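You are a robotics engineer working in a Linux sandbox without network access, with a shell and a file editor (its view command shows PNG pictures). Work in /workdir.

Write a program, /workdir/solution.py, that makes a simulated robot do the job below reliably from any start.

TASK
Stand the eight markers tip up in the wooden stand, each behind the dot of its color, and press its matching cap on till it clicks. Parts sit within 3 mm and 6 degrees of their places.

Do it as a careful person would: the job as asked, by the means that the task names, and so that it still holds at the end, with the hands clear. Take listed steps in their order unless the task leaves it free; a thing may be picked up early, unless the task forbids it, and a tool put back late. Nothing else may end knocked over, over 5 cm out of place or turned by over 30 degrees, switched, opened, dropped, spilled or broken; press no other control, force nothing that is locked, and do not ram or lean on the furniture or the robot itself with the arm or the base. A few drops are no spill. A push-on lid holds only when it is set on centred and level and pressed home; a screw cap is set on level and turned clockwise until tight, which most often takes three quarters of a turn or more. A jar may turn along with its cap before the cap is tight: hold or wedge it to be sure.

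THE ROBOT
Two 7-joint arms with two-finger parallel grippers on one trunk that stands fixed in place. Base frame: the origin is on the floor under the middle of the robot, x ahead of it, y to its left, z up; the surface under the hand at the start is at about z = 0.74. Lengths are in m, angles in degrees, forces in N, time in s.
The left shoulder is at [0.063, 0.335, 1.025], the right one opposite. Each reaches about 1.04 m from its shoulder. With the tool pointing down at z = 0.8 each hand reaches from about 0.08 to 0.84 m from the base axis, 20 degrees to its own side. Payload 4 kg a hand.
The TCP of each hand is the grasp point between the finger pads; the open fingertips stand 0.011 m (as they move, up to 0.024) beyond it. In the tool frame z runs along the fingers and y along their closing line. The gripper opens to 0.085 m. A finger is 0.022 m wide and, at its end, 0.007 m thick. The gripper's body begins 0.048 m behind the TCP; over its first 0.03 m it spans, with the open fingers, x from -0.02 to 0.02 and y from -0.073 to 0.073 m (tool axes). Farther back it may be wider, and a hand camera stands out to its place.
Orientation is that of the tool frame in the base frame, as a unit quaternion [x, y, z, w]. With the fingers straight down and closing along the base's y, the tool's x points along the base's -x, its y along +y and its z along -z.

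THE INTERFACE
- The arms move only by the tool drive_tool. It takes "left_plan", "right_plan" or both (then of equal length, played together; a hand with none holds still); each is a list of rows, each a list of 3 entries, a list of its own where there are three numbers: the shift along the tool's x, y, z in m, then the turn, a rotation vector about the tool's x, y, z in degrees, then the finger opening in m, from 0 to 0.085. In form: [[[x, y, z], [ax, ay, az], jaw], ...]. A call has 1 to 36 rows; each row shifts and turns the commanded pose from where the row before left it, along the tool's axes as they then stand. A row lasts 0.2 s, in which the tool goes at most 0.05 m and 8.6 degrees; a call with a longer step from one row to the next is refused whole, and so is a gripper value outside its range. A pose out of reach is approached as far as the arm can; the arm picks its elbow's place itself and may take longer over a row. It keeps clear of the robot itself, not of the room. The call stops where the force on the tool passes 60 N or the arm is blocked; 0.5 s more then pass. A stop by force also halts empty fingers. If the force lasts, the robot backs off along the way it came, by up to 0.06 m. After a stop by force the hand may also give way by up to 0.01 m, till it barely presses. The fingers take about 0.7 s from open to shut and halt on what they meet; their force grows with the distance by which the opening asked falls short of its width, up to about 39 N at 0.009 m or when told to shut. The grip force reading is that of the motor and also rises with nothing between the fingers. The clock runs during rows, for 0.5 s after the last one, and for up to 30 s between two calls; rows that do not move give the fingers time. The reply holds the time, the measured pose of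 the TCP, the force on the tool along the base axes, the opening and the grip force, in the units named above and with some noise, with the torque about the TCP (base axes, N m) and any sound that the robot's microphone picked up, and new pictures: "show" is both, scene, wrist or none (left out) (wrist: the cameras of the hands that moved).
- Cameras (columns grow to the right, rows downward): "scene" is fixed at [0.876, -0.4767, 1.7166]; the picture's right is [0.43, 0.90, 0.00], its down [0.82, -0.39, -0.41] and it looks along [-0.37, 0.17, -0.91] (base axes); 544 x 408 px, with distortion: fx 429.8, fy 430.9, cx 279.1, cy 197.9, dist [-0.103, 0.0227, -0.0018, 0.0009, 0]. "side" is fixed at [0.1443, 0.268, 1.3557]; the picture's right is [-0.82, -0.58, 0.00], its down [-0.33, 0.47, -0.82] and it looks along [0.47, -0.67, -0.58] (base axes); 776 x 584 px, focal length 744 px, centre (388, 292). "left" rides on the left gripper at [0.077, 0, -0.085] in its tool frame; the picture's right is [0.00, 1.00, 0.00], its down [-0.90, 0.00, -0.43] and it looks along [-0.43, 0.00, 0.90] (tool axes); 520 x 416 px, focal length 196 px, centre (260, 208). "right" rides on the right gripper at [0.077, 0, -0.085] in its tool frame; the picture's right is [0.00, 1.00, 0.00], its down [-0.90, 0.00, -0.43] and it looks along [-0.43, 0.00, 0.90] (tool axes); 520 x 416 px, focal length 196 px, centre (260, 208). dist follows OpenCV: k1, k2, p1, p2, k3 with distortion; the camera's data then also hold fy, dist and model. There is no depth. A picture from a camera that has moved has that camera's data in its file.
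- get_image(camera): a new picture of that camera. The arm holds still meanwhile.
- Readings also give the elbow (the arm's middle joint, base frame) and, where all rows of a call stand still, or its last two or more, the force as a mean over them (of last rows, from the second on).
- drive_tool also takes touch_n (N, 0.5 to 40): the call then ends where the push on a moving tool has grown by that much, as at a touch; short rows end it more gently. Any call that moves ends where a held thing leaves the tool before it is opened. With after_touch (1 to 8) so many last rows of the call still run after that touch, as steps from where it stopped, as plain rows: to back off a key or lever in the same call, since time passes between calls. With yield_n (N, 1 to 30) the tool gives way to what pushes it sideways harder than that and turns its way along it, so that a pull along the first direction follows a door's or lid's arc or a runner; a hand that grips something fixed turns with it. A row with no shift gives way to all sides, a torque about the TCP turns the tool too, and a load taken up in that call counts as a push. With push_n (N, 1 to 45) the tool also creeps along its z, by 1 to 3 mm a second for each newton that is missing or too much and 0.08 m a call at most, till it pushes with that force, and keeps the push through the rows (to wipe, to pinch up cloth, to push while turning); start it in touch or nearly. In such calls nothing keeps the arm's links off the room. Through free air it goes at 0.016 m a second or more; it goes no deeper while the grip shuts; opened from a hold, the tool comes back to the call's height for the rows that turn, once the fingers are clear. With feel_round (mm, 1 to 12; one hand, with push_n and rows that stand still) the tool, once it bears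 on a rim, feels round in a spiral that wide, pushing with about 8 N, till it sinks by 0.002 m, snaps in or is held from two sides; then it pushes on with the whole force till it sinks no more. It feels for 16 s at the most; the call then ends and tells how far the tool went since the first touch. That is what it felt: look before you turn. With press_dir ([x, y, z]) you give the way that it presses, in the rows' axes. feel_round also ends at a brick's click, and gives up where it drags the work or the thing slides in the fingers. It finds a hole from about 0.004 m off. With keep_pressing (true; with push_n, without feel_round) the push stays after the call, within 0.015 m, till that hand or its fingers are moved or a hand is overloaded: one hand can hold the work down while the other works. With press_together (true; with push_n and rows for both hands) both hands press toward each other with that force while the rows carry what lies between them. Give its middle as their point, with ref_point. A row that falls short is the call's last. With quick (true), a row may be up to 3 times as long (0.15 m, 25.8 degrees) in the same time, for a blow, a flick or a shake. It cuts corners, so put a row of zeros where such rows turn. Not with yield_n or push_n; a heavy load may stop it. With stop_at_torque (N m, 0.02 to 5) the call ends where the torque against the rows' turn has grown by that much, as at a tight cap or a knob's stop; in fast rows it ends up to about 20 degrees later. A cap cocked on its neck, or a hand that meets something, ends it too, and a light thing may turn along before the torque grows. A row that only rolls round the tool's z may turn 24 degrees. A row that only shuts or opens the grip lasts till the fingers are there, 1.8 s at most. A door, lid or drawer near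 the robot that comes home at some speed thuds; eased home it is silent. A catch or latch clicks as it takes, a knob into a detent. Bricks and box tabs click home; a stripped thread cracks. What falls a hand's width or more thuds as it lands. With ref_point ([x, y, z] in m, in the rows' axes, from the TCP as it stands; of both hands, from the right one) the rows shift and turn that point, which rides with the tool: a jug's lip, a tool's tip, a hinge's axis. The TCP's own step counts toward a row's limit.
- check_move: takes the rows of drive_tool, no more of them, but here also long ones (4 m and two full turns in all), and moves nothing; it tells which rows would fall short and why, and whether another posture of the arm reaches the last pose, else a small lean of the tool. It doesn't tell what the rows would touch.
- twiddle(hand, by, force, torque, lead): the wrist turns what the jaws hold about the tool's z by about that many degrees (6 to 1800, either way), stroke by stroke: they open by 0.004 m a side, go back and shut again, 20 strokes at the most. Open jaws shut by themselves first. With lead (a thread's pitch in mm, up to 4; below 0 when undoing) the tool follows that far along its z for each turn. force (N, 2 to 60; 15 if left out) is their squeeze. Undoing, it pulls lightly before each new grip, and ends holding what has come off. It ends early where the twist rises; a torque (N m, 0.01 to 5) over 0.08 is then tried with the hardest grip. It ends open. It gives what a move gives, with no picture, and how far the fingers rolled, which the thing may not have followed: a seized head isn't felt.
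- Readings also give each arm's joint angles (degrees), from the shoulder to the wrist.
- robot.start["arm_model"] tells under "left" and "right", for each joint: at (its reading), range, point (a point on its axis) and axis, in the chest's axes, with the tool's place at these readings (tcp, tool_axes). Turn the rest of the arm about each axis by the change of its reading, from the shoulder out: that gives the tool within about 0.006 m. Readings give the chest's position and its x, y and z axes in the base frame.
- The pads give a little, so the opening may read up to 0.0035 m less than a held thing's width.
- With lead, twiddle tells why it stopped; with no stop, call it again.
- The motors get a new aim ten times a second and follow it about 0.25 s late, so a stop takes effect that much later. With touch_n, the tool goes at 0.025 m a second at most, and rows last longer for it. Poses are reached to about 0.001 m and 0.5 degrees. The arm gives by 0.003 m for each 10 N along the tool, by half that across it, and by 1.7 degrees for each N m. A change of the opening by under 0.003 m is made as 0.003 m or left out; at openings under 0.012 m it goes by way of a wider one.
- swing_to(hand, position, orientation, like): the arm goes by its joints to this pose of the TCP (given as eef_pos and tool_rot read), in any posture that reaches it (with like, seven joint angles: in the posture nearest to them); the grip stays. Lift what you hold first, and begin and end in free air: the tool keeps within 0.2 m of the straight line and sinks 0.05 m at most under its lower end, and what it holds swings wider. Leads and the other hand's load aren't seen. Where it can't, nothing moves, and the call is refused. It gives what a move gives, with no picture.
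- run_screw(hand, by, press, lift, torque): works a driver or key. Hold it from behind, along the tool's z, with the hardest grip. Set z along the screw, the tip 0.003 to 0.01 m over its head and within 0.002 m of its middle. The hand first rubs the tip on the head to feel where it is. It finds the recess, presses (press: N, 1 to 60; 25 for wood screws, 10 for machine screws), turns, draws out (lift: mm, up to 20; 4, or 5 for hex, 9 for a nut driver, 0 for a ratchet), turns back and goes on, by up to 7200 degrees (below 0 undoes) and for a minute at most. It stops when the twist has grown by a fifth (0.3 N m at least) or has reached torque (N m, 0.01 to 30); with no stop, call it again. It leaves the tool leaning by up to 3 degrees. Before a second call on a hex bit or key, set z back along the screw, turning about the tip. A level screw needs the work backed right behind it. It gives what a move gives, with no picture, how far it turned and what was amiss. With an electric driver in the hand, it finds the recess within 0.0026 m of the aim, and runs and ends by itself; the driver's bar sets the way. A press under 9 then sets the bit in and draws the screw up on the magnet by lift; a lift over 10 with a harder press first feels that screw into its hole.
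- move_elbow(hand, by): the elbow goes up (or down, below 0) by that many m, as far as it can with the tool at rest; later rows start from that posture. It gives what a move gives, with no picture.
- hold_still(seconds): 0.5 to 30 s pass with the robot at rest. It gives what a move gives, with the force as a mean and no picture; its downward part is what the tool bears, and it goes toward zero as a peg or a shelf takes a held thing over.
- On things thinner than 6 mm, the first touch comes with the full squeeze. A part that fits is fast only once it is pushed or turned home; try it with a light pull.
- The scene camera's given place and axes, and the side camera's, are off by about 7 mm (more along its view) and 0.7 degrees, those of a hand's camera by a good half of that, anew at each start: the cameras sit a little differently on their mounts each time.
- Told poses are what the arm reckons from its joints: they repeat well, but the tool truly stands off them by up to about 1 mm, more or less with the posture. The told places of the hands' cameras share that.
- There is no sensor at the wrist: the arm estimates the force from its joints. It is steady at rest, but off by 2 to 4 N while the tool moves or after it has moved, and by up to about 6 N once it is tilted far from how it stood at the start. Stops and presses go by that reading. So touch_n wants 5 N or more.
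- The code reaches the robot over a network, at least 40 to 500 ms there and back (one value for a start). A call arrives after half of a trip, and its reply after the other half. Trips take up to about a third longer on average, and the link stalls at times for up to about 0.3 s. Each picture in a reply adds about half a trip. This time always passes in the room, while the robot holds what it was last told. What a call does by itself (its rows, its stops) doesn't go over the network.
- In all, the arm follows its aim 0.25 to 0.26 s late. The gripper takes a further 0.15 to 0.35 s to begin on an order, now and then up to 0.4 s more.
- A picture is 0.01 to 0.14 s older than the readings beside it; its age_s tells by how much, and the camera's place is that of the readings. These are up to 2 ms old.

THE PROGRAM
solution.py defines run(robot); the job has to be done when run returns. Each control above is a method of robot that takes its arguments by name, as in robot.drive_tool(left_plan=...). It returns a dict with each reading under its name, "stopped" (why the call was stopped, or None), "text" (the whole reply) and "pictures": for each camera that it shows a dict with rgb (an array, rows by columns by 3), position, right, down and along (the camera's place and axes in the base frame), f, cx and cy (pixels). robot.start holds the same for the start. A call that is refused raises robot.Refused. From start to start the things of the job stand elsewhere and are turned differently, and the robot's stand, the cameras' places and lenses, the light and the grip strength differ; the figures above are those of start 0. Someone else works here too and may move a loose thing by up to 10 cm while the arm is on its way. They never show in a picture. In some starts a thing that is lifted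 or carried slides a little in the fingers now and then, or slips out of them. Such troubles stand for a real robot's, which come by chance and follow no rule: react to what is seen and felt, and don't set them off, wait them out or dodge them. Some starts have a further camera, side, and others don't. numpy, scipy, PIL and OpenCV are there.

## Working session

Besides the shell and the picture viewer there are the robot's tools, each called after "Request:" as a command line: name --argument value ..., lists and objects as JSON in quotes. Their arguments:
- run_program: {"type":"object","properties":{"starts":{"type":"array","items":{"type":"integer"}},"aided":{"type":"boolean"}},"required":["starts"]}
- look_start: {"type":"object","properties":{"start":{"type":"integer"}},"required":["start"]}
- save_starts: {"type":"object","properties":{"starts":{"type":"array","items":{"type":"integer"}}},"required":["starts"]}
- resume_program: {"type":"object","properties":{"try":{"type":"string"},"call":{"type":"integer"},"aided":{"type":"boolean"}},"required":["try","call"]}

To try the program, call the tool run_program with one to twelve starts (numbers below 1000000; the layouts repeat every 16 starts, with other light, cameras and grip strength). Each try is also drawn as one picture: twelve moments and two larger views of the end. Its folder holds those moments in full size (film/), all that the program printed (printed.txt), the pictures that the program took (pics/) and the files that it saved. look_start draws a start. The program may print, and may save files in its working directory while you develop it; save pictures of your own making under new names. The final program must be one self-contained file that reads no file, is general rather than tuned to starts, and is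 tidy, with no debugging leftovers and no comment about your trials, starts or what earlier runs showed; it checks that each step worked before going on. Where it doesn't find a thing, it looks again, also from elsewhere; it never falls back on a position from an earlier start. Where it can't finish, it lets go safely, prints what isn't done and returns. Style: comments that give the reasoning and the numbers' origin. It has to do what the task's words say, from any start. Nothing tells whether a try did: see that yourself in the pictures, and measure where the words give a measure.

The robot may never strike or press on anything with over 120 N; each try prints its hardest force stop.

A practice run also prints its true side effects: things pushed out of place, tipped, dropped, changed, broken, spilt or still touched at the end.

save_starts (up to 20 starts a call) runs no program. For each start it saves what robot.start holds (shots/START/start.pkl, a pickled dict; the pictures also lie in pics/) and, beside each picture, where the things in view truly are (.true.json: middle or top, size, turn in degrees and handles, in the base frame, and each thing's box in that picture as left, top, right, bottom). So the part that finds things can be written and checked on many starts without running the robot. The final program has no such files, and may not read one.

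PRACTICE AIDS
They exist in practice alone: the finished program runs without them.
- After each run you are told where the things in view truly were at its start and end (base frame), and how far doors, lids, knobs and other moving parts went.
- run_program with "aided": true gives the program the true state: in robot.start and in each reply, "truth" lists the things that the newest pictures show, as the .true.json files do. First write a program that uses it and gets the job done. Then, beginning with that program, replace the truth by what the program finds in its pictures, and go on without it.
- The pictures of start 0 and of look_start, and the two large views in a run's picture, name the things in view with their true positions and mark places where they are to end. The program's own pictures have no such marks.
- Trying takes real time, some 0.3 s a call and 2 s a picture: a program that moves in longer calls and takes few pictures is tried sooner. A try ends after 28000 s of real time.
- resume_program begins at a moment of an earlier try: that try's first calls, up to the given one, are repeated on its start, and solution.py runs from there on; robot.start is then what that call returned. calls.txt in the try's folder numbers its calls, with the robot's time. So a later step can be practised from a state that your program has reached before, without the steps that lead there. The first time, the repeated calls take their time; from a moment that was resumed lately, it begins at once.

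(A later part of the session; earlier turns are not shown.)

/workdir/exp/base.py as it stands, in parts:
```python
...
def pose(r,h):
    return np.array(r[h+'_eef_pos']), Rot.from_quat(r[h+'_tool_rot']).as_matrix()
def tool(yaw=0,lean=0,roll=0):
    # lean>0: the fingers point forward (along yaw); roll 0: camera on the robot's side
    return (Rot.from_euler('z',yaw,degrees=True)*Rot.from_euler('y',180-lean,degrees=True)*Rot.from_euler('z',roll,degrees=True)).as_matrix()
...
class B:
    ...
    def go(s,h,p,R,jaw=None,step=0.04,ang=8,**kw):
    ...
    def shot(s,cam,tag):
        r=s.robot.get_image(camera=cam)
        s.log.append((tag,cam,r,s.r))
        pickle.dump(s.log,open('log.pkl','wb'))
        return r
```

Request:
run_program --starts '[0]' --aided true

```text
start 0: the program ran to its end; ended at 107 s after 80 calls; force stops 0; side effects: none; picture: runs/003_start0/film.png
truly, at the start (base frame, m): marker stand middle [0.585, -0.375, 0.756], turned -88.0 degrees; red marker middle [0.593, -0.108, 0.76], turned -90.0 degrees; orange marker middle [0.593, -0.611, 0.76], turned -90.0 degrees; yellow marker middle [0.593, -0.014, 0.76], turned -90.0 degrees; green marker middle [0.593, -0.155, 0.76], turned -90.0 degrees; blue marker middle [0.593, -0.658, 0.76], turned -90.0 degrees; purple marker middle [0.593, -0.061, 0.76], turned -90.0 degrees; brown marker middle [0.593, -0.705, 0.76], turned -90.0 degrees; black marker middle [0.593, -0.564, 0.76], turned -90.0 degrees; red marker cap middle [0.719, -0.404, 0.749], turned 23.0 degrees; orange marker cap middle [0.722, -0.226, 0.759], turned -78.0 degrees; yellow marker cap middle [0.711, -0.346, 0.759], turned -92.0 degrees; green marker cap middle [0.724, -0.511, 0.759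], turned -72.0 degrees; blue marker cap middle [0.705, -0.308, 0.759], turned -109.0 degrees; purple marker cap middle [0.667, -0.492, 0.749], turned 142.0 degrees; brown marker cap middle [0.683, -0.242, 0.759], turned -108.0 degrees
truly, at the end (base frame, m): marker stand middle [0.585, -0.375, 0.756], turned -88.0 degrees; red marker middle [0.593, -0.108, 0.76], turned -90.0 degrees; orange marker middle [0.593, -0.611, 0.76], turned -90.0 degrees; yellow marker middle [0.593, -0.014, 0.76], turned -90.0 degrees; green marker middle [0.593, -0.357, 0.807], turned -70.0 degrees; blue marker middle [0.593, -0.658, 0.76], turned -90.0 degrees; purple marker middle [0.593, -0.061, 0.76], turned -90.0 degrees; brown marker middle [0.593, -0.705, 0.76], turned -90.0 degrees; black marker middle [0.593, -0.564, 0.76], turned -90.0 degrees; red marker cap middle [0.719, -0.404, 0.749], turned 23.0 degrees; orange marker cap middle [0.722, -0.226, 0.759], turned -78.0 degrees; yellow marker cap middle [0.711, -0.346, 0.759], turned -92.0 degrees; green marker cap middle [0.593, -0.357, 0.86], turned -75.0 degrees; blue marker cap middle [0.705, -0.308, 0.759], turned -109.0 degrees; purple marker cap middle [0.667, -0.492, 0.749], turned 142.0 degrees; brown marker cap middle [0.683, -0.242, 0.759], turned -108.0 degrees
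es: [[1.0, 0.0, 0.0], [0.0, 1.0, 0.0], [0.0, 0.0, 1.0]]
stopped in row 12 (right hand): the force on the tool changed by as much as was asked; the commanded pose now lies on the row's line, as far along as the tool got
  still [0.5926, -0.357, 0.8853] [0.002, 1.0, 0.0, -0.001] [-0.8, -1.4, -1.2] 0.018 39.3 92.3
   TRUTH [0.594, -0.357, 0.861] -72.0 0 [0.842, 0.88]
12 ['time_s: 95.8', 'right_eef_pos: [0.5939, -0.3576, 0.884]', 'right_tool_rot: [0.002, 1.0, 0.0, 0.002]', 'right_contact_force: [-0.8, -2.0, 11.3]', 'right_mean force: [-0.82, -2.02, 10.18]', 'right_moment: [0.14, -0.03, 0.09]', 'right_gripper_width: 0.018', 'right_grasp_force: 39.1', 'right_joint angles: [30.7, 53.3, 67.7, 83.4, -49.9, 76.4, -139.9]', 'right_elbow: [0.3581, -0.1642, 1.271]', "right joints allow a turn about the tool's z of: [40.0, -360.0]", 'heard: snap']
20 ['time_s: 97.8', 'right_eef_pos: [0.5949, -0.3574, 0.8838]', 'right_tool_rot: [0.002, 1.0, 0.0, 0.004]', 'right_contact_force: [0.0, -1.6, 19.2]', 'right_mean force: [-0.25, -1.71, 18.53]', 'right_moment: [0.09, 0.11, 0.02]', 'right_gripper_width: 0.018', 'right_grasp_force: 38.9', 'right_joint angles: [30.7, 53.3, 67.6, 83.5, -50.0, 76.1, -139.8]', 'right_elbow: [0.358, -0.1639, 1.2721]', "right joints allow a turn about the tool's z of: [40.0, -360.0]"]
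30 ['time_s: 99.7', 'right_eef_pos: [0.5963, -0.3577, 0.881]', 'right_tool_rot: [0.002, 1.0, -0.001, 0.01]', 'right_contact_force: [0.3, -1.2, 28.6]', 'right_mean force: [-0.09, -1.39, 27.19]', 'right_moment: [0.18, -0.03, 0.07]', 'right_gripper_width: 0.018', 'right_grasp_force: 39.2', 'right_joint angles: [30.8, 53.3, 67.5, 84.1, -50.4, 75.0, -139.4]', 'right_elbow: [0.3572, -0.163, 1.2719]', "right joints allow a turn about the tool's z of: [40.0, -360.0]"]
40 ['time_s: 101.7', 'right_eef_pos: [0.597, -0.358, 0.8667]', 'right_tool_rot: [0.002, 1.0, 0.0, 0.009]', 'right_contact_force: [-0.9, -2.2, 35.3]', 'right_mean force: [-0.48, -1.9, 30.49]', 'right_moment: [0.48, 0.04, 0.15]', 'right_gripper_width: 0.018', 'right_grasp_force: 38.5', 'right_joint angles: [30.4, 54.4, 66.5, 84.9, -51.4, 73.6, -138.8]', 'right_elbow: [0.362, -0.163, 1.2651]', "right joints allow a turn about the tool's z of: [40.0, -360.0]"]
grip 0.03 0.0299 0.0 None 103.9
   TRUTH [0.593, -0.357, 0.86] -75.0 0 [0.841, 0.879]
go right [ 0.597  -0.3582  0.9172] err mm [ -3.8   1.9 -21. ] deg [-0.23  0.57 -0.  ] None [31.1, 52.0, 67.8, 82.9, -48.4, 76.9, -140.9] F [-0.1, -2.1, -1.1] w 0.0299 0.0 t 106.2
```

```bash
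cd /workdir; grep -vE '^(left|chest|right_|right j|time_s)' runs/003_start0/printed.txt | cut -c1-190 | head -62; cat > exp/dump.py <<'E'
import pickle,sys,cv2,numpy as np
log=pickle.load(open(sys.argv[1]+'/log.pkl','rb'))
ims=[l[2]['pictures'][l[1]]['rgb'] for l in log if l[1]=='right']
tags=[l[0] for l in log if l[1]=='right']
sel=[int(a) for a in sys.argv[3:]] or range(len(ims))
ims=[cv2.putText(ims[i].copy(),f'{i} {tags[i]}',(5,15),0,0.5,(255,0,0)) for i in sel]
c=int(sys.argv[2])
while len(ims)%c: ims.append(ims[0]*0)
cv2.imwrite('v/a.png',np.vstack([np.hstack(ims[i:i+c]) for i in range(0,len(ims),c)])[...,::-1])
E
python3 exp/dump.py runs/003_start0 3 0 1 2 3 4 6 7 9 10 11 12
```

```text
go left [0.3  0.25 1.08] err mm [-0.2 -0.4 -0.3] deg [0.   0.11 0.  ] None [11.3, -7.6, -5.8, 107.2, -0.8, 80.5, 163.1] F [-0.3, -1.4, -0.4] w 0.0853 0.0 t 3.2
go right [ 0.593 -0.155  0.83 ] err mm [-0.4  0.4 -0.2] deg [-0.11  0.23 -0.23] None [40.6, 51.4, 43.1, 79.6, -36.5, 63.5, -172.1] F [-0.7, -1.4, -0.6] w 0.0316 0.1 t 6.2
  still [0.5925, -0.155, 0.8303] [0.002, 1.0, -0.001, -0.001] [-0.7, -1.5, -0.6] 0.0316 0.1 7.3
  still [0.5925, -0.155, 0.8302] [0.002, 1.0, -0.001, -0.001] [-0.7, -1.6, -0.6] 0.0316 0.1 8.4
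  still [0.5925, -0.155, 0.8302] [0.002, 1.0, -0.001, -0.001] [-0.8, -1.5, -0.8] 0.0316 0.0 9.7
go right [ 0.593 -0.155  0.773] err mm [ 0.6 -0.8 -1.3] deg [-0.11  0.23  0.34] None [39.3, 56.1, 40.4, 81.6, -39.7, 57.1, -169.4] F [0.4, -1.2, 0.3] w 0.0316 0.0 t 11.2
  still [0.5936, -0.1553, 0.7724] [-0.003, 1.0, -0.001, -0.001] [0.0, -0.8, 0.4] 0.0316 0.0 12.3
grip 0.0 0.0157 38.5 None 13.9
go right [ 0.593 -0.155  0.85 ] err mm [-0.5  0.7  0.8] deg [-0.23  0.   -0.34] None [41.9, 50.4, 46.0, 78.7, -37.0, 66.4, -171.9] F [0.0, -1.4, -1.0] w 0.0157 38.8 t 15.8
  still [0.5925, -0.1546, 0.8503] [0.003, 1.0, -0.002, 0.0] [-0.6, -1.4, -1.2] 0.0157 39.1 16.9
go right [ 0.36 -0.42  0.82] err mm [ 1.8 -1.1  0.7] deg [-0.24 -0.08  0.16] None [-0.5, 24.5, 21.2, 129.4, -17.9, 28.6, -54.2] F [0.0, -1.3, -0.5] w 0.0157 39.1 t 20.3
  still [0.3614, -0.421, 0.8204] [-0.707, 0.707, -0.001, -0.002] [0.0, -1.0, -0.3] 0.0157 39.3 21.4
go right [ 0.36  -0.42   0.769] err mm [ 0.3  0.3 -0.7] deg [ 0.32 -0.16  0.08] None [-7.3, 32.7, 13.2, 131.8, -24.8, 17.8, -47.8] F [-0.4, -1.5, 0.1] w 0.0157 38.2 t 23.0
  still [0.3602, -0.4196, 0.7688] [0.708, -0.707, -0.001, -0.003] [-1.0, -1.2, 0.7] 0.0157 39.0 24.1
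go right [ 0.36   -0.42    0.7655] err mm [0.5 0.1 1.1] deg [-0.16  0.16  0.16] None [-6.4, 33.1, 13.7, 131.8, -24.7, 17.4, -48.3] F [-1.3, -3.2, -1.6] w 0.0157 39.2 t 25.3
  still [0.3605, -0.4197, 0.7665] [0.708, -0.706, 0.0, 0.002] [-1.3, -3.2, -1.7] 0.0157 39.0 26.5
   TRUTH [0.361, -0.42, 0.754] 0.0 90 [0.745, 0.763]
grip 0.024 0.0241 0.0 None 29.0
   TRUTH [0.36, -0.42, 0.748] 0.0 90 [0.738, 0.759]
go right [ 0.36   -0.42    0.7715] err mm [ 0.   0.  -0.6] deg [ 0.24 -0.08  0.16] None [-6.9, 32.2, 13.6, 131.9, -24.6, 18.1, -47.9] F [-0.2, -2.1, -1.0] w 0.0241 0.0 t 31.2
  still [0.3601, -0.42, 0.7708] [0.708, -0.706, -0.001, -0.002] [-0.7, -1.8, -0.8] 0.0241 0.0 32.4
go right [ 0.36   -0.4115  0.7715] err mm [-0.8 -0.3  0.8] deg [ 0.03 -0.17 -0.19] None [63.7, 65.0, 57.9, 130.3, -22.3, 23.3, -88.4] F [-2.6, -3.1, -1.3] w 0.0241 0.1 t 34.7
  still [0.3591, -0.4118, 0.772] [-0.651, 0.653, -0.271, -0.274] [-2.2, -2.6, -1.2] 0.0241 0.0 35.9
go right [ 0.36   -0.4115  0.7655] err mm [ 0.3  0.1 -0.5] deg [ 0.03 -0.02 -0.26] None [63.1, 65.9, 56.9, 129.9, -22.9, 22.9, -88.6] F [-1.5, -4.1, -1.0] w 0.0241 0.1 t 37.2
  still [0.3603, -0.4113, 0.7652] [-0.652, 0.655, -0.27, -0.27] [-1.2, -3.8, -1.1] 0.0241 0.1 38.4
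   TRUTH [0.36, -0.42, 0.748] 0.0 90 [0.738, 0.759]
grip 0.0 0.0159 38.9 None 40.9
   TRUTH [0.361, -0.42, 0.748] 0.0 90 [0.738, 0.758]
go right [ 0.36   -0.4115  0.8655] err mm [ 0.2 -0.4  0.1] deg [ 0.21 -0.14 -0.12] None [71.0, 54.7, 73.5, 129.7, -12.3, 34.8, -85.2] F [-0.6, -2.8, -1.4] w 0.0159 38.9 t 44.5
  still [0.3601, -0.412, 0.8651] [-0.652, 0.655, -0.269, -0.27] [-0.4, -2.8, -1.4] 0.0159 38.9 45.6
go right [ 0.36   -0.4264  0.8864] err mm [0.3 0.2 0.2] deg [-0.16 -0.32  0.  ] None [25.7, 19.9, 55.4, 125.4, -23.2, 45.0, -45.2] F [-0.4, -1.2, -0.8] w 0.0159 38.4 t 47.7
  still [0.3602, -0.4259, 0.8862] [0.707, -0.707, 0.003, 0.001] [-0.6, -1.7, -1.1] 0.0159 38.6 48.9
go right [ 0.5794 -0.3693  0.8706] err mm [-0.  -0.1  0.7] deg [ 0.01  0.2  -0.02] None [-5.3, 40.3, 33.2, 113.2, -84.6, 63.9, -40.1] F [0.9, 1.9, 0.3] w 0.0159 39.5 t 51.2
  still [0.579, -0.3693, 0.871] [-0.354, 0.854, 0.147, 0.352] [1.1, 2.0, 0.6] 0.0159 38.6 52.4
go right [ 0.5794 -0.3693  0.8446] err mm [-0.1  0.6 -0.6] deg [ 0.44 -0.01  0.09] None [-6.7, 43.9, 31.5, 113.9, -88.3, 63.9, -35.4] F [-1.0, 0.3, -1.2] w 0.0159 39.0 t 54.5
  still [0.5794, -0.3688, 0.8444] [-0.353, 0.853, 0.15, 0.355] [-0.9, 0.3, -1.2] 0.0159 39.2 55.7
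   TRUTH [0.592, -0.357, 0.835] -67.0 0 [0.774, 0.897]
go right [ 0.5794 -0.3693  0.8106] err mm [0.9 0.4 5.5] deg [-0.03  0.18  0.07] stopped in row 12 (right hand): the force on the tool changed by as much as was asked; the commanded pose now 
stopped in row 12 (right hand): the force on the tool changed by as much as was asked; the commanded pose now lies on the row's line, as far along as the tool got
  still [0.5803, -0.3689, 0.8161] [-0.354, 0.854, 0.147, 0.352] [-0.5, -0.5, 1.2] 0.0159 38.6 61.7
   TRUTH [0.593, -0.357, 0.807] -67.0 0 [0.746, 0.868]
grip 0.026 0.0264 0.0 None 64.7
   TRUTH [0.593, -0.357, 0.807] -67.0 0 [0.746, 0.868]
go right [ 0.5654 -0.384   0.8372] err mm [-0.3 -0.2  0.7] deg [-0.22 -0.24 -0.33] None [-9.0, 44.1, 31.6, 115.7, -88.2, 64.2, -31.9] F [-0.7, -0.4, -1.2] w 0.0264 0.1 t 67.0
go right [ 0.5604 -0.389   0.9143] err mm [-0.4  0.5 -0.5] deg [-0.27  0.09  0.09] None [-7.5, 34.2, 34.7, 113.1, -77.4, 65.6, -44.5] F [0.5, 0.8, 0.6] w 0.0264 0.2 t 68.5
go right [ 0.68 -0.48  0.92] err mm [-0.5 -1.7 -1.5] deg [0.46 0.34 0.  ] None [6.4, 60.5, 63.7, 50.2, -51.5, 91.6, -142.9] F [-0.4, -1.6, -0.7] w 0.0345 0.0 t 71.8
go right [ 0.724 -0.511  0.83 ] err mm [1.9 1.2 1.4] deg [ 0.34 -0.23  0.23] None [-0.8, 70.8, 59.4, 38.1, -54.8, 87.8, -146.9] F [-0.7, -1.3, 0.9] w 0.0345 0.1 t 73.2
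  still [0.7255, -0.5097, 0.8305] [-0.002, 1.0, 0.002, 0.003] [-1.2, -1.7, -0.2] 0.0345 0.1 74.3
go right [ 0.724 -0.511  0.783] err mm [-0.5  0.2 -0.1] deg [-0.23  0.   -0.23] None [0.7, 74.2, 60.4, 41.9, -57.2, 83.3, -145.2] F [-1.6, -1.5, -0.7] w 0.0345 0.1 t 76.3
  still [0.7235, -0.511, 0.7833] [0.002, 1.0, -0.003, 0.0] [-1.8, -1.2, -0.8] 0.0345 0.0 77.5
grip 0.0 0.018 38.8 None 79.0
   TRUTH [0.724, -0.511, 0.759] -72.0 0 [0.74, 0.778]
go right [ 0.724 -0.511  0.93 ] err mm [ 0.  -0.4  0.5] deg [0.34 0.   0.23] None [-5.9, 66.3, 59.3, 23.8, -53.4, 100.4, -153.3] F [0.3, -2.0, -0.6] w 0.018 38.8 t 82.6
go right [ 0.5918 -0.3569  0.925 ] err mm [ 2.   0.2 -0.8] deg [ 0.    0.11 -0.11] None [31.0, 50.9, 70.0, 79.9, -47.5, 81.4, -141.8] F [-0.5, -1.3, -1.1] w 0.018 38.4 t 85.8
  still [0.5926, -0.3566, 0.9238] [0.002, 1.0, 0.0, -0.001] [-1.2, -0.9, -0.9] 0.018 38.3 87.7
go right [ 0.5918 -0.3569  0.86  ] err mm [ 1.8 -0.8 25.6] deg [ 0.    0.11 -0.23] stopped in row 12 (right hand): the force on the tool changed by as much as was asked; the commanded pose n
stopped in row 12 (right hand): the force on the tool changed by as much as was asked; the commanded pose now lies on the row's line, as far along as the tool got
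  still [0.5926, -0.357, 0.8853] [0.002, 1.0, 0.0, -0.001] [-0.8, -1.4, -1.2] 0.018 39.3 92.3
   TRUTH [0.594, -0.357, 0.861] -72.0 0 [0.842, 0.88]
12 ['time_s: 95.8', 'right_eef_pos: [0.5939, -0.3576, 0.884]', 'right_tool_rot: [0.002, 1.0, 0.0, 0.002]', 'right_contact_force: [-0.8, -2.0, 11.3]', 'right_mean force: [-0.82, -2.02, 10.18]
20 ['time_s: 97.8', 'right_eef_pos: [0.5949, -0.3574, 0.8838]', 'right_tool_rot: [0.002, 1.0, 0.0, 0.004]', 'right_contact_force: [0.0, -1.6, 19.2]', 'right_mean force: [-0.25, -1.71, 18.53]
30 ['time_s: 99.7', 'right_eef_pos: [0.5963, -0.3577, 0.881]', 'right_tool_rot: [0.002, 1.0, -0.001, 0.01]', 'right_contact_force: [0.3, -1.2, 28.6]', 'right_mean force: [-0.09, -1.39, 27.19
```

View /workdir/v/a.png

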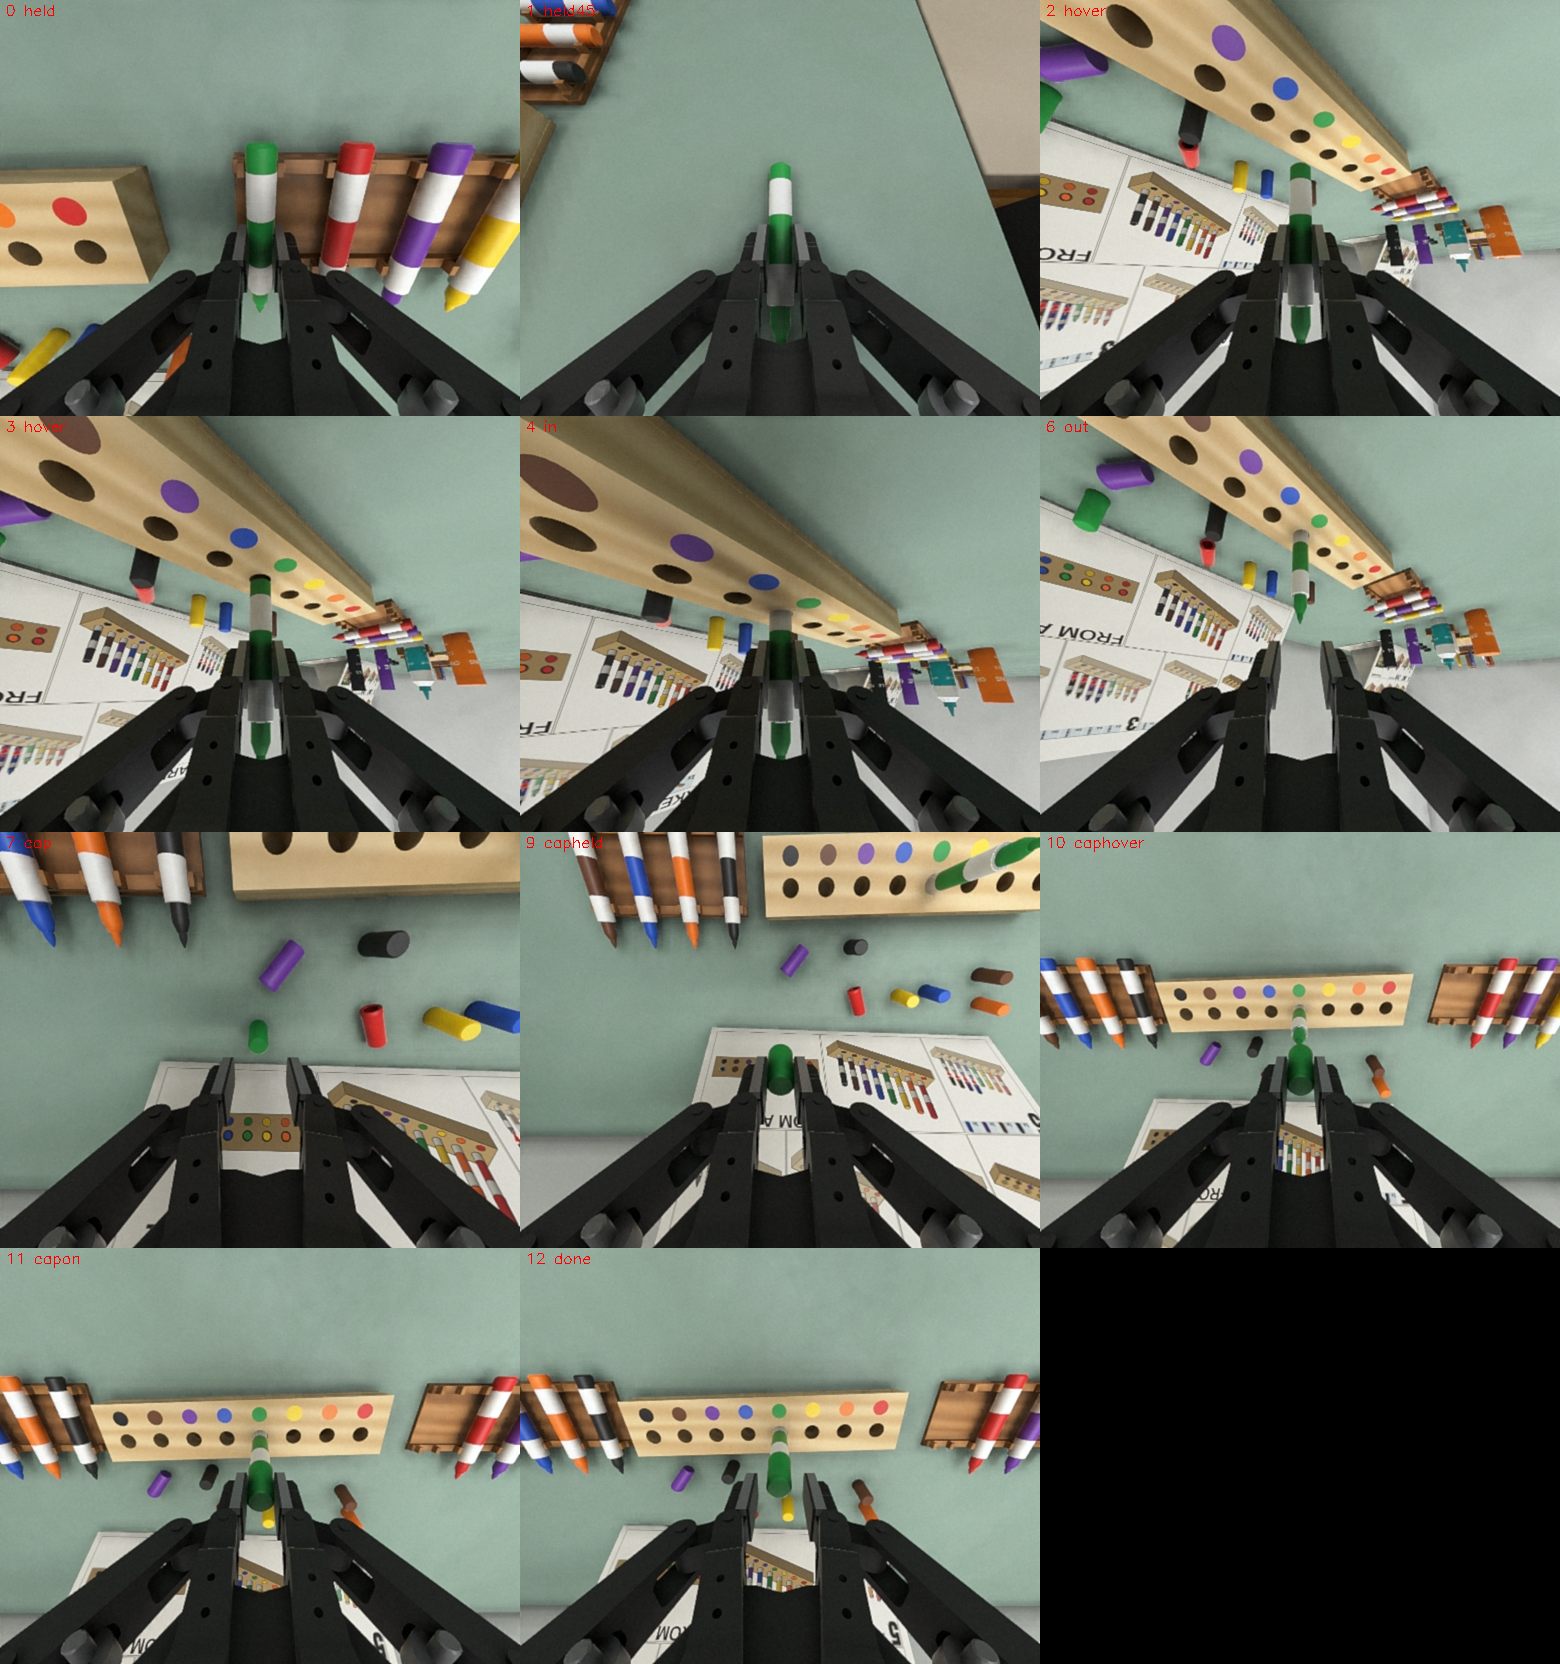

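```bash
cd /workdir
cat exp/base.py > solution.py; cat >> solution.py <<'E'
def run(robot):
    b=B(robot); h='right'
    T={t['name']:t for t in robot.start['truth']}
    def look(tag,p,R,jaw=None):
        b.go(h,p,R,jaw)
        b.r=robot.drive_tool(right_plan=[[[0,0,0],[0,0,0],b.jaw[h]]])
        b.shot(h,tag)
    def cam_at(c,R): return np.array(c)-R@np.array([0.077,0,-0.085])
    b.go('left',[0.33,0.33,1.10],tool())
    for y in (-0.6,-0.37,-0.15): look('over',[0.647,y,0.985],tool())
    S=np.array(T['marker stand']['centre'])+[0,0,0.016]
    for yaw,lean,d,dist in ((0,0,0.05,0.17),(45,35,0,0.15),(90,0,0.0,0.15),(180,-10,0,0.17),(90,-25,0.0,0.17),(0,0,-0.06,0.15)):
        R=tool(yaw,lean); ray=R@np.array([-0.25,0,0.97])
        if yaw==180: b.go(h,pose(b.r,h)[0]+[0,0,0.02],tool(135,0))
        look('cal',cam_at(S+[0,d,0]-dist*ray,R),R)
    for n in ('brown marker','black marker'):
        look('marker',np.array(T[n]['centre'])+[0.035,0,0.06],tool(0,3),0.034)
    k=0
    for n,t in sorted(T.items(),key=lambda a:a[1]['centre'][1]):
        if 'cap' not in n: continue
        c=np.array(t['centre']); az=np.degrees(np.arctan2(c[1]+0.335,c[0]-0.063))
        if t['tilt']<45:
            k+=1
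            if k%2: continue
        look('cap '+n,[c[0],c[1],0.835],tool(az,12))
    for n in ('green marker','yellow marker'):
        look('marker',np.array(T[n]['centre'])+[0.035,0,0.07],tool(0,3),0.034)
    look('free',[0.40,-0.45,0.95],tool(90,0),0.085)
E
```

```text
(no output)
```

Request:
run_program --starts '[0,1,2,3,4,5,6,7,8,9,10,11]' --aided true

```text
start 0: the program ran to its end; ended at 70 s after 56 calls; force stops 0; side effects: none; picture: runs/004_start0/film.png
truly, at the start (base frame, m): marker stand middle [0.585, -0.375, 0.756], turned -88.0 degrees; red marker middle [0.593, -0.108, 0.76], turned -90.0 degrees; orange marker middle [0.593, -0.611, 0.76], turned -90.0 degrees; yellow marker middle [0.593, -0.014, 0.76], turned -90.0 degrees; green marker middle [0.593, -0.155, 0.76], turned -90.0 degrees; blue marker middle [0.593, -0.658, 0.76], turned -90.0 degrees; purple marker middle [0.593, -0.061, 0.76], turned -90.0 degrees; brown marker middle [0.593, -0.705, 0.76], turned -90.0 degrees; black marker middle [0.593, -0.564, 0.76], turned -90.0 degrees; red marker cap middle [0.719, -0.404, 0.749], turned 23.0 degrees; orange marker cap middle [0.722, -0.226, 0.759], turned -78.0 degrees; yellow marker cap middle [0.711, -0.346, 0.759], turned -92.0 degrees; green marker cap middle [0.724, -0.511, 0.759], turned -72.0 degrees; blue marker cap middle [0.705, -0.308, 0.759], turned -109.0 degrees; purple marker cap middle [0.667, -0.492, 0.749], turned 142.0 degrees; brown marker cap middle [0.683, -0.242, 0.759], turned -108.0 degrees
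truly, at the end (base frame, m): marker stand middle [0.585, -0.375, 0.756], turned -88.0 degrees; red marker middle [0.593, -0.108, 0.76], turned -90.0 degrees; orange marker middle [0.593, -0.611, 0.76], turned -90.0 degrees; yellow marker middle [0.593, -0.014, 0.76], turned -90.0 degrees; green marker middle [0.593, -0.155, 0.76], turned -90.0 degrees; blue marker middle [0.593, -0.658, 0.76], turned -90.0 degrees; purple marker middle [0.593, -0.061, 0.76], turned -90.0 degrees; brown marker middle [0.593, -0.705, 0.76], turned -90.0 degrees; black marker middle [0.593, -0.564, 0.76], turned -90.0 degrees; red marker cap middle [0.719, -0.404, 0.749], turned 23.0 degrees; orange marker cap middle [0.722, -0.226, 0.759], turned -78.0 degrees; yellow marker cap middle [0.711, -0.346, 0.759], turned -92.0 degrees; green marker cap middle [0.724, -0.511, 0.759], turned -72.0 degrees; blue marker cap middle [0.705, -0.308, 0.759], turned -109.0 degrees; purple marker cap middle [0.667, -0.492, 0.749], turned 142.0 degrees; brown marker cap middle [0.683, -0.242, 0.759], turned -108.0 degrees
.19 -0.1   0.3 ] None [-21.3, 37.8, 3.5, 108.1, -63.9, 39.5, -57.8] F [0.6, -2.2, -1.6] w 0.0853 0.1 t 19.3
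go right [ 0.585  -0.3355  0.8325] err mm [ 0.7 -0.3  0. ] deg [-0.08  0.08 -0.32] None [11.8, 42.7, 21.0, 87.4, -17.5, 53.2, -75.6] F [-1.2, -1.2, 0.4] w 0.0853 0.1 t 23.1
go right [ 0.5856 -0.3358  0.8526] err mm [-0.5  0.7  0.2] deg [ 0.21 -0.09  0.48] None [4.7, 40.0, 9.2, 86.3, -7.5, 54.2, -37.8] F [-1.3, -2.5, 0.6] w 0.0853 0.1 t 26.4
go right [ 0.5371 -0.375   0.8447] err mm [-0.   0.1  0.4] deg [-0.45  0.02 -0.15] None [-8.7, 31.2, -3.8, 107.3, 2.7, 31.6, 3.3] F [0.3, -1.1, -1.1] w 0.0853 0.0 t 28.5
go right [ 0.585  -0.31    0.8298] err mm [ 0.   0.2 -0. ] deg [ 0.09 -0.22  0.13] None [39.1, 52.1, 42.4, 85.0, -9.2, 55.7, -93.2] F [-0.6, -2.2, 0.0] w 0.0853 0.0 t 33.0
go right [ 0.6245 -0.435   0.8325] err mm [-0.3 -0.5 -0.2] deg [-0.11  0.   -0.46] None [13.8, 54.6, 49.7, 76.6, -42.1, 67.7, -141.0] F [-0.9, -2.6, 0.0] w 0.0853 0.0 t 37.5
go right [ 0.628 -0.705  0.82 ] err mm [ 1.2  1.5 -1. ] deg [0.11 0.25 0.12] None [-19.6, 65.6, 45.1, 47.7, -43.4, 77.0, -127.6] F [-0.3, -2.7, 0.2] w 0.0336 0.1 t 41.8
go right [ 0.628 -0.564  0.82 ] err mm [-0.4 -0.7 -0.8] deg [0.23 0.02 0.12] None [-1.6, 57.7, 47.3, 70.3, -44.3, 67.1, -129.4] F [-0.4, -1.1, -1.1] w 0.0336 0.1 t 46.1
go right [ 0.667 -0.492  0.835] err mm [ 0.3 -0.1 -0.5] deg [-0.12 -0.26  0.  ] None [10.4, 54.1, 50.3, 79.6, -50.4, 55.9, -145.5] F [-0.3, -1.2, -1.3] w 0.0336 0.0 t 49.7
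go right [ 0.719 -0.404  0.835] err mm [ 0.6  0.5 -0.6] deg [-0.06  0.16  0.12] None [15.6, 57.5, 48.6, 69.6, -48.3, 60.0, -150.5] F [-0.5, -0.8, 0.6] w 0.0336 0.1 t 52.4
go right [ 0.711 -0.346  0.835] err mm [ 0.  -1.  -0.2] deg [ 0.14 -0.06 -0.4 ] None [21.6, 56.1, 49.1, 73.3, -48.9, 58.4, -149.1] F [-0.3, -2.5, 0.1] w 0.0336 0.0 t 54.8
go right [ 0.683 -0.242  0.835] err mm [-1.2 -1.   0.3] deg [-0.25  0.13  0.32] None [31.8, 53.0, 47.0, 79.1, -47.0, 54.9, -147.1] F [-1.4, -1.2, 0.4] w 0.0336 0.1 t 57.5
go right [ 0.628 -0.155  0.83 ] err mm [-0.2  0.3 -0.6] deg [-0.35 -0.21  0.11] None [42.1, 55.6, 50.5, 75.7, -43.6, 65.2, -168.4] F [-0.4, -1.4, -0.5] w 0.0336 0.0 t 60.3
go right [ 0.628 -0.014  0.83 ] err mm [ 0.1 -2.7  0.1] deg [-0.11  0.14 -0.12] None [56.0, 80.7, 97.1, 59.6, -85.6, 97.9, -175.5] F [-2.2, -2.0, 0.2] w 0.0336 0.1 t 63.7
go right [ 0.4  -0.45  0.95] err mm [ 1.4 -1.   0.1] deg [ 0.16 -0.32  0.32] None [30.2, 22.4, 67.3, 111.5, -24.0, 61.6, -42.2] F [0.5, -0.9, 0.1] w 0.0853 0.1 t 68.5

start 1: the program ran to its end; ended at 81 s after 56 calls; force stops 0; side effects: none; picture: runs/004_start1/film.png
truly, at the start (base frame, m): marker stand middle [0.594, -0.367, 0.756], turned -92.0 degrees; red marker middle [0.593, -0.108, 0.76], turned -90.0 degrees; orange marker middle [0.593, -0.611, 0.76], turned -90.0 degrees; yellow marker middle [0.593, -0.014, 0.76], turned -90.0 degrees; green marker middle [0.593, -0.155, 0.76], turned -90.0 degrees; blue marker middle [0.593, -0.658, 0.76], turned -90.0 degrees; purple marker middle [0.593, -0.061, 0.76], turned -90.0 degrees; brown marker middle [0.593, -0.705, 0.76], turned -90.0 degrees; black marker middle [0.593, -0.564, 0.76], turned -90.0 degrees; red marker cap middle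 [0.674, -0.442, 0.759], turned -98.0 degrees; orange marker cap middle [0.717, -0.269, 0.749], turned -144.0 degrees; yellow marker cap middle [0.72, -0.365, 0.759], turned -81.0 degrees; green marker cap middle [0.712, -0.465, 0.759], turned -81.0 degrees; blue marker cap middle [0.726, -0.172, 0.759], turned -72.0 degrees; purple marker cap middle [0.66, -0.513, 0.759], turned -83.0 degrees; brown marker cap middle [0.726, -0.318, 0.759], turned -113.0 degrees
truly, at the end (base frame, m): marker stand middle [0.594, -0.367, 0.756], turned -92.0 degrees; red marker middle [0.593, -0.108, 0.76], turned -90.0 degrees; orange marker middle [0.593, -0.611, 0.76], turned -90.0 degrees; yellow marker middle [0.593, -0.014, 0.76], turned -90.0 degrees; green marker middle [0.593, -0.155, 0.76], turned -90.0 degrees; blue marker middle [0.593, -0.658, 0.76], turned -90.0 degrees; purple marker middle [0.593, -0.061, 0.76], turned -90.0 degrees; brown marker middle [0.593, -0.705, 0.76], turned -90.0 degrees; black marker middle [0.593, -0.564, 0.76], turned -90.0 degrees; red marker cap middle [0.674, -0.442, 0.759], turned -98.0 degrees; orange marker cap middle [0.717, -0.269, 0.749], turned -144.0 degrees; yellow marker cap middle [0.72, -0.365, 0.759], turned -81.0 degrees; green marker cap middle [0.712, -0.465, 0.759], turned -81.0 degrees; blue marker cap middle [0.726, -0.172, 0.759], turned -72.0 degrees; purple marker cap middle [0.66, -0.513, 0.759], turned -83.0 degrees; brown marker cap middle [0.726, -0.318, 0.759], turned -113.0 degrees
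6 0.6 0.2] deg [-0.3   0.12 -0.08] None [-19.3, 37.9, 3.7, 107.3, -63.7, 38.4, -60.1] F [-0.9, 0.8, 0.4] w 0.0851 0.1 t 21.1
go right [ 0.594  -0.3275  0.8325] err mm [-0.6 -1.2  0.1] deg [ 0.08 -0.41  0.16] None [12.2, 43.3, 20.9, 86.2, -17.8, 53.4, -75.7] F [-0.2, 0.6, 1.2] w 0.0851 0.1 t 25.4
go right [ 0.5933 -0.3287  0.8527] err mm [0.5 1.  0.5] deg [0.03 0.36 0.08] None [5.7, 41.2, 9.6, 83.7, -7.6, 56.1, -39.0] F [-1.5, 1.6, 1.2] w 0.0851 0.1 t 29.4
go right [ 0.5461 -0.367   0.8447] err mm [ 0.3 -0.6 -0.4] deg [-0.23 -0.44 -0.02] None [-7.6, 32.0, -3.7, 106.1, 2.5, 31.7, 2.7] F [-1.7, -0.3, 0.0] w 0.0851 0.0 t 31.5
go right [ 0.594  -0.302   0.8298] err mm [-0.7  0.6 -0.1] deg [0.17 0.18 0.04] None [38.6, 53.2, 41.9, 81.9, -9.2, 58.1, -93.8] F [-1.8, -0.1, 0.8] w 0.0851 0.1 t 36.8
go right [ 0.6335 -0.427   0.8325] err mm [ 0.4 -0.8  0.2] deg [ 0.    0.11 -0.23] None [13.9, 55.3, 49.2, 74.2, -41.8, 68.8, -142.6] F [1.0, -0.5, 1.6] w 0.0851 0.1 t 41.8
go right [ 0.628 -0.705  0.82 ] err mm [-0.5  0.1 -0.1] deg [0.11 0.02 0.  ] None [-19.7, 65.3, 44.7, 48.3, -43.3, 76.5, -127.2] F [1.5, 0.6, 1.1] w 0.0336 0.2 t 45.8
go right [ 0.628 -0.564  0.82 ] err mm [-0.5 -0.7  0.6] deg [-0.34 -0.09 -0.24] None [-1.4, 57.4, 47.0, 70.6, -43.7, 66.5, -130.1] F [-2.5, -0.3, 0.8] w 0.0336 0.1 t 49.1
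go right [ 0.712 -0.465  0.835] err mm [-1.  -0.2  0.1] deg [ 0.12 -0.12  0.15] None [10.2, 57.5, 48.9, 69.8, -49.0, 59.9, -150.0] F [-1.3, 0.6, 0.7] w 0.0336 0.1 t 52.6
go right [ 0.72  -0.365  0.835] err mm [ 0.9 -0.4  0.1] deg [-0.04  0.17 -0.27] None [19.1, 57.2, 48.8, 70.4, -48.4, 59.6, -150.5] F [-1.6, -0.3, 0.4] w 0.0336 0.1 t 55.8
go right [ 0.717 -0.269  0.835] err mm [-0.7 -0.4 -1.1] deg [-0.52  0.13  0.18] None [27.2, 56.5, 47.1, 71.0, -46.5, 58.4, -150.8] F [-0.5, 0.2, -0.6] w 0.0336 0.1 t 59.1
go right [ 0.726 -0.172  0.835] err mm [ 0.3 -0.6  0.2] deg [-0.17  0.08 -0.21] None [32.5, 58.8, 45.5, 63.6, -45.0, 61.2, -154.6] F [-0.7, 0.0, 0.3] w 0.0336 0.1 t 63.3
go right [ 0.628 -0.155  0.83 ] err mm [-0.8 -0.3 -0.1] deg [ 0.46 -0.67  0.01] None [42.1, 55.2, 50.5, 76.6, -44.3, 64.5, -167.5] F [-0.7, -1.1, -0.1] w 0.0336 0.1 t 67.5
go right [ 0.628 -0.014  0.83 ] err mm [ 1.  -2.   0.6] deg [0.11 0.14 0.23] None [55.8, 80.7, 97.1, 59.3, -85.8, 98.0, -175.3] F [-0.8, 0.1, -0.6] w 0.0336 0.0 t 72.4
go right [ 0.4  -0.45  0.95] err mm [-1.5  2.6 -1.4] deg [-0.16  0.   -0.08] None [32.3, 22.9, 69.3, 112.3, -24.4, 61.4, -42.6] F [-3.5, 2.1, -0.6] w 0.0851 0.0 t 78.7

start 2: the program ran to its end; ended at 69 s after 56 calls; force stops 0; side effects: none; picture: runs/004_start2/film.png
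truly, at the start (base frame, m): marker stand middle [0.574, -0.372, 0.756], turned -95.0 degrees; red marker middle [0.593, -0.108, 0.76], turned -90.0 degrees; orange marker middle [0.593, -0.611, 0.76], turned -90.0 degrees; yellow marker middle [0.593, -0.014, 0.76], turned -90.0 degrees; green marker middle [0.593, -0.155, 0.76], turned -90.0 degrees; blue marker middle [0.593, -0.658, 0.76], turned -90.0 degrees; purple marker middle [0.593, -0.061, 0.76], turned -90.0 degrees; brown marker middle [0.593, -0.705, 0.76], turned -90.0 degrees; black marker middle [0.593, -0.564, 0.76], turned -90.0 degrees; red marker cap middle [0.676, -0.43, 0.759], turned -93.0 degrees; orange marker cap middle [0.659, -0.232, 0.749], turned -33.0 degrees; yellow marker cap middle [0.655, -0.338, 0.759], turned -98.0 degrees; green marker cap middle [0.671, -0.524, 0.759], turned -84.0 degrees; blue marker cap middle [0.655, -0.187, 0.759], turned -92.0 degrees; purple marker cap middle [0.652, -0.474, 0.749], turned -116.0 degrees; brown marker cap middle [0.651, -0.283, 0.759], turned -91.0 degrees
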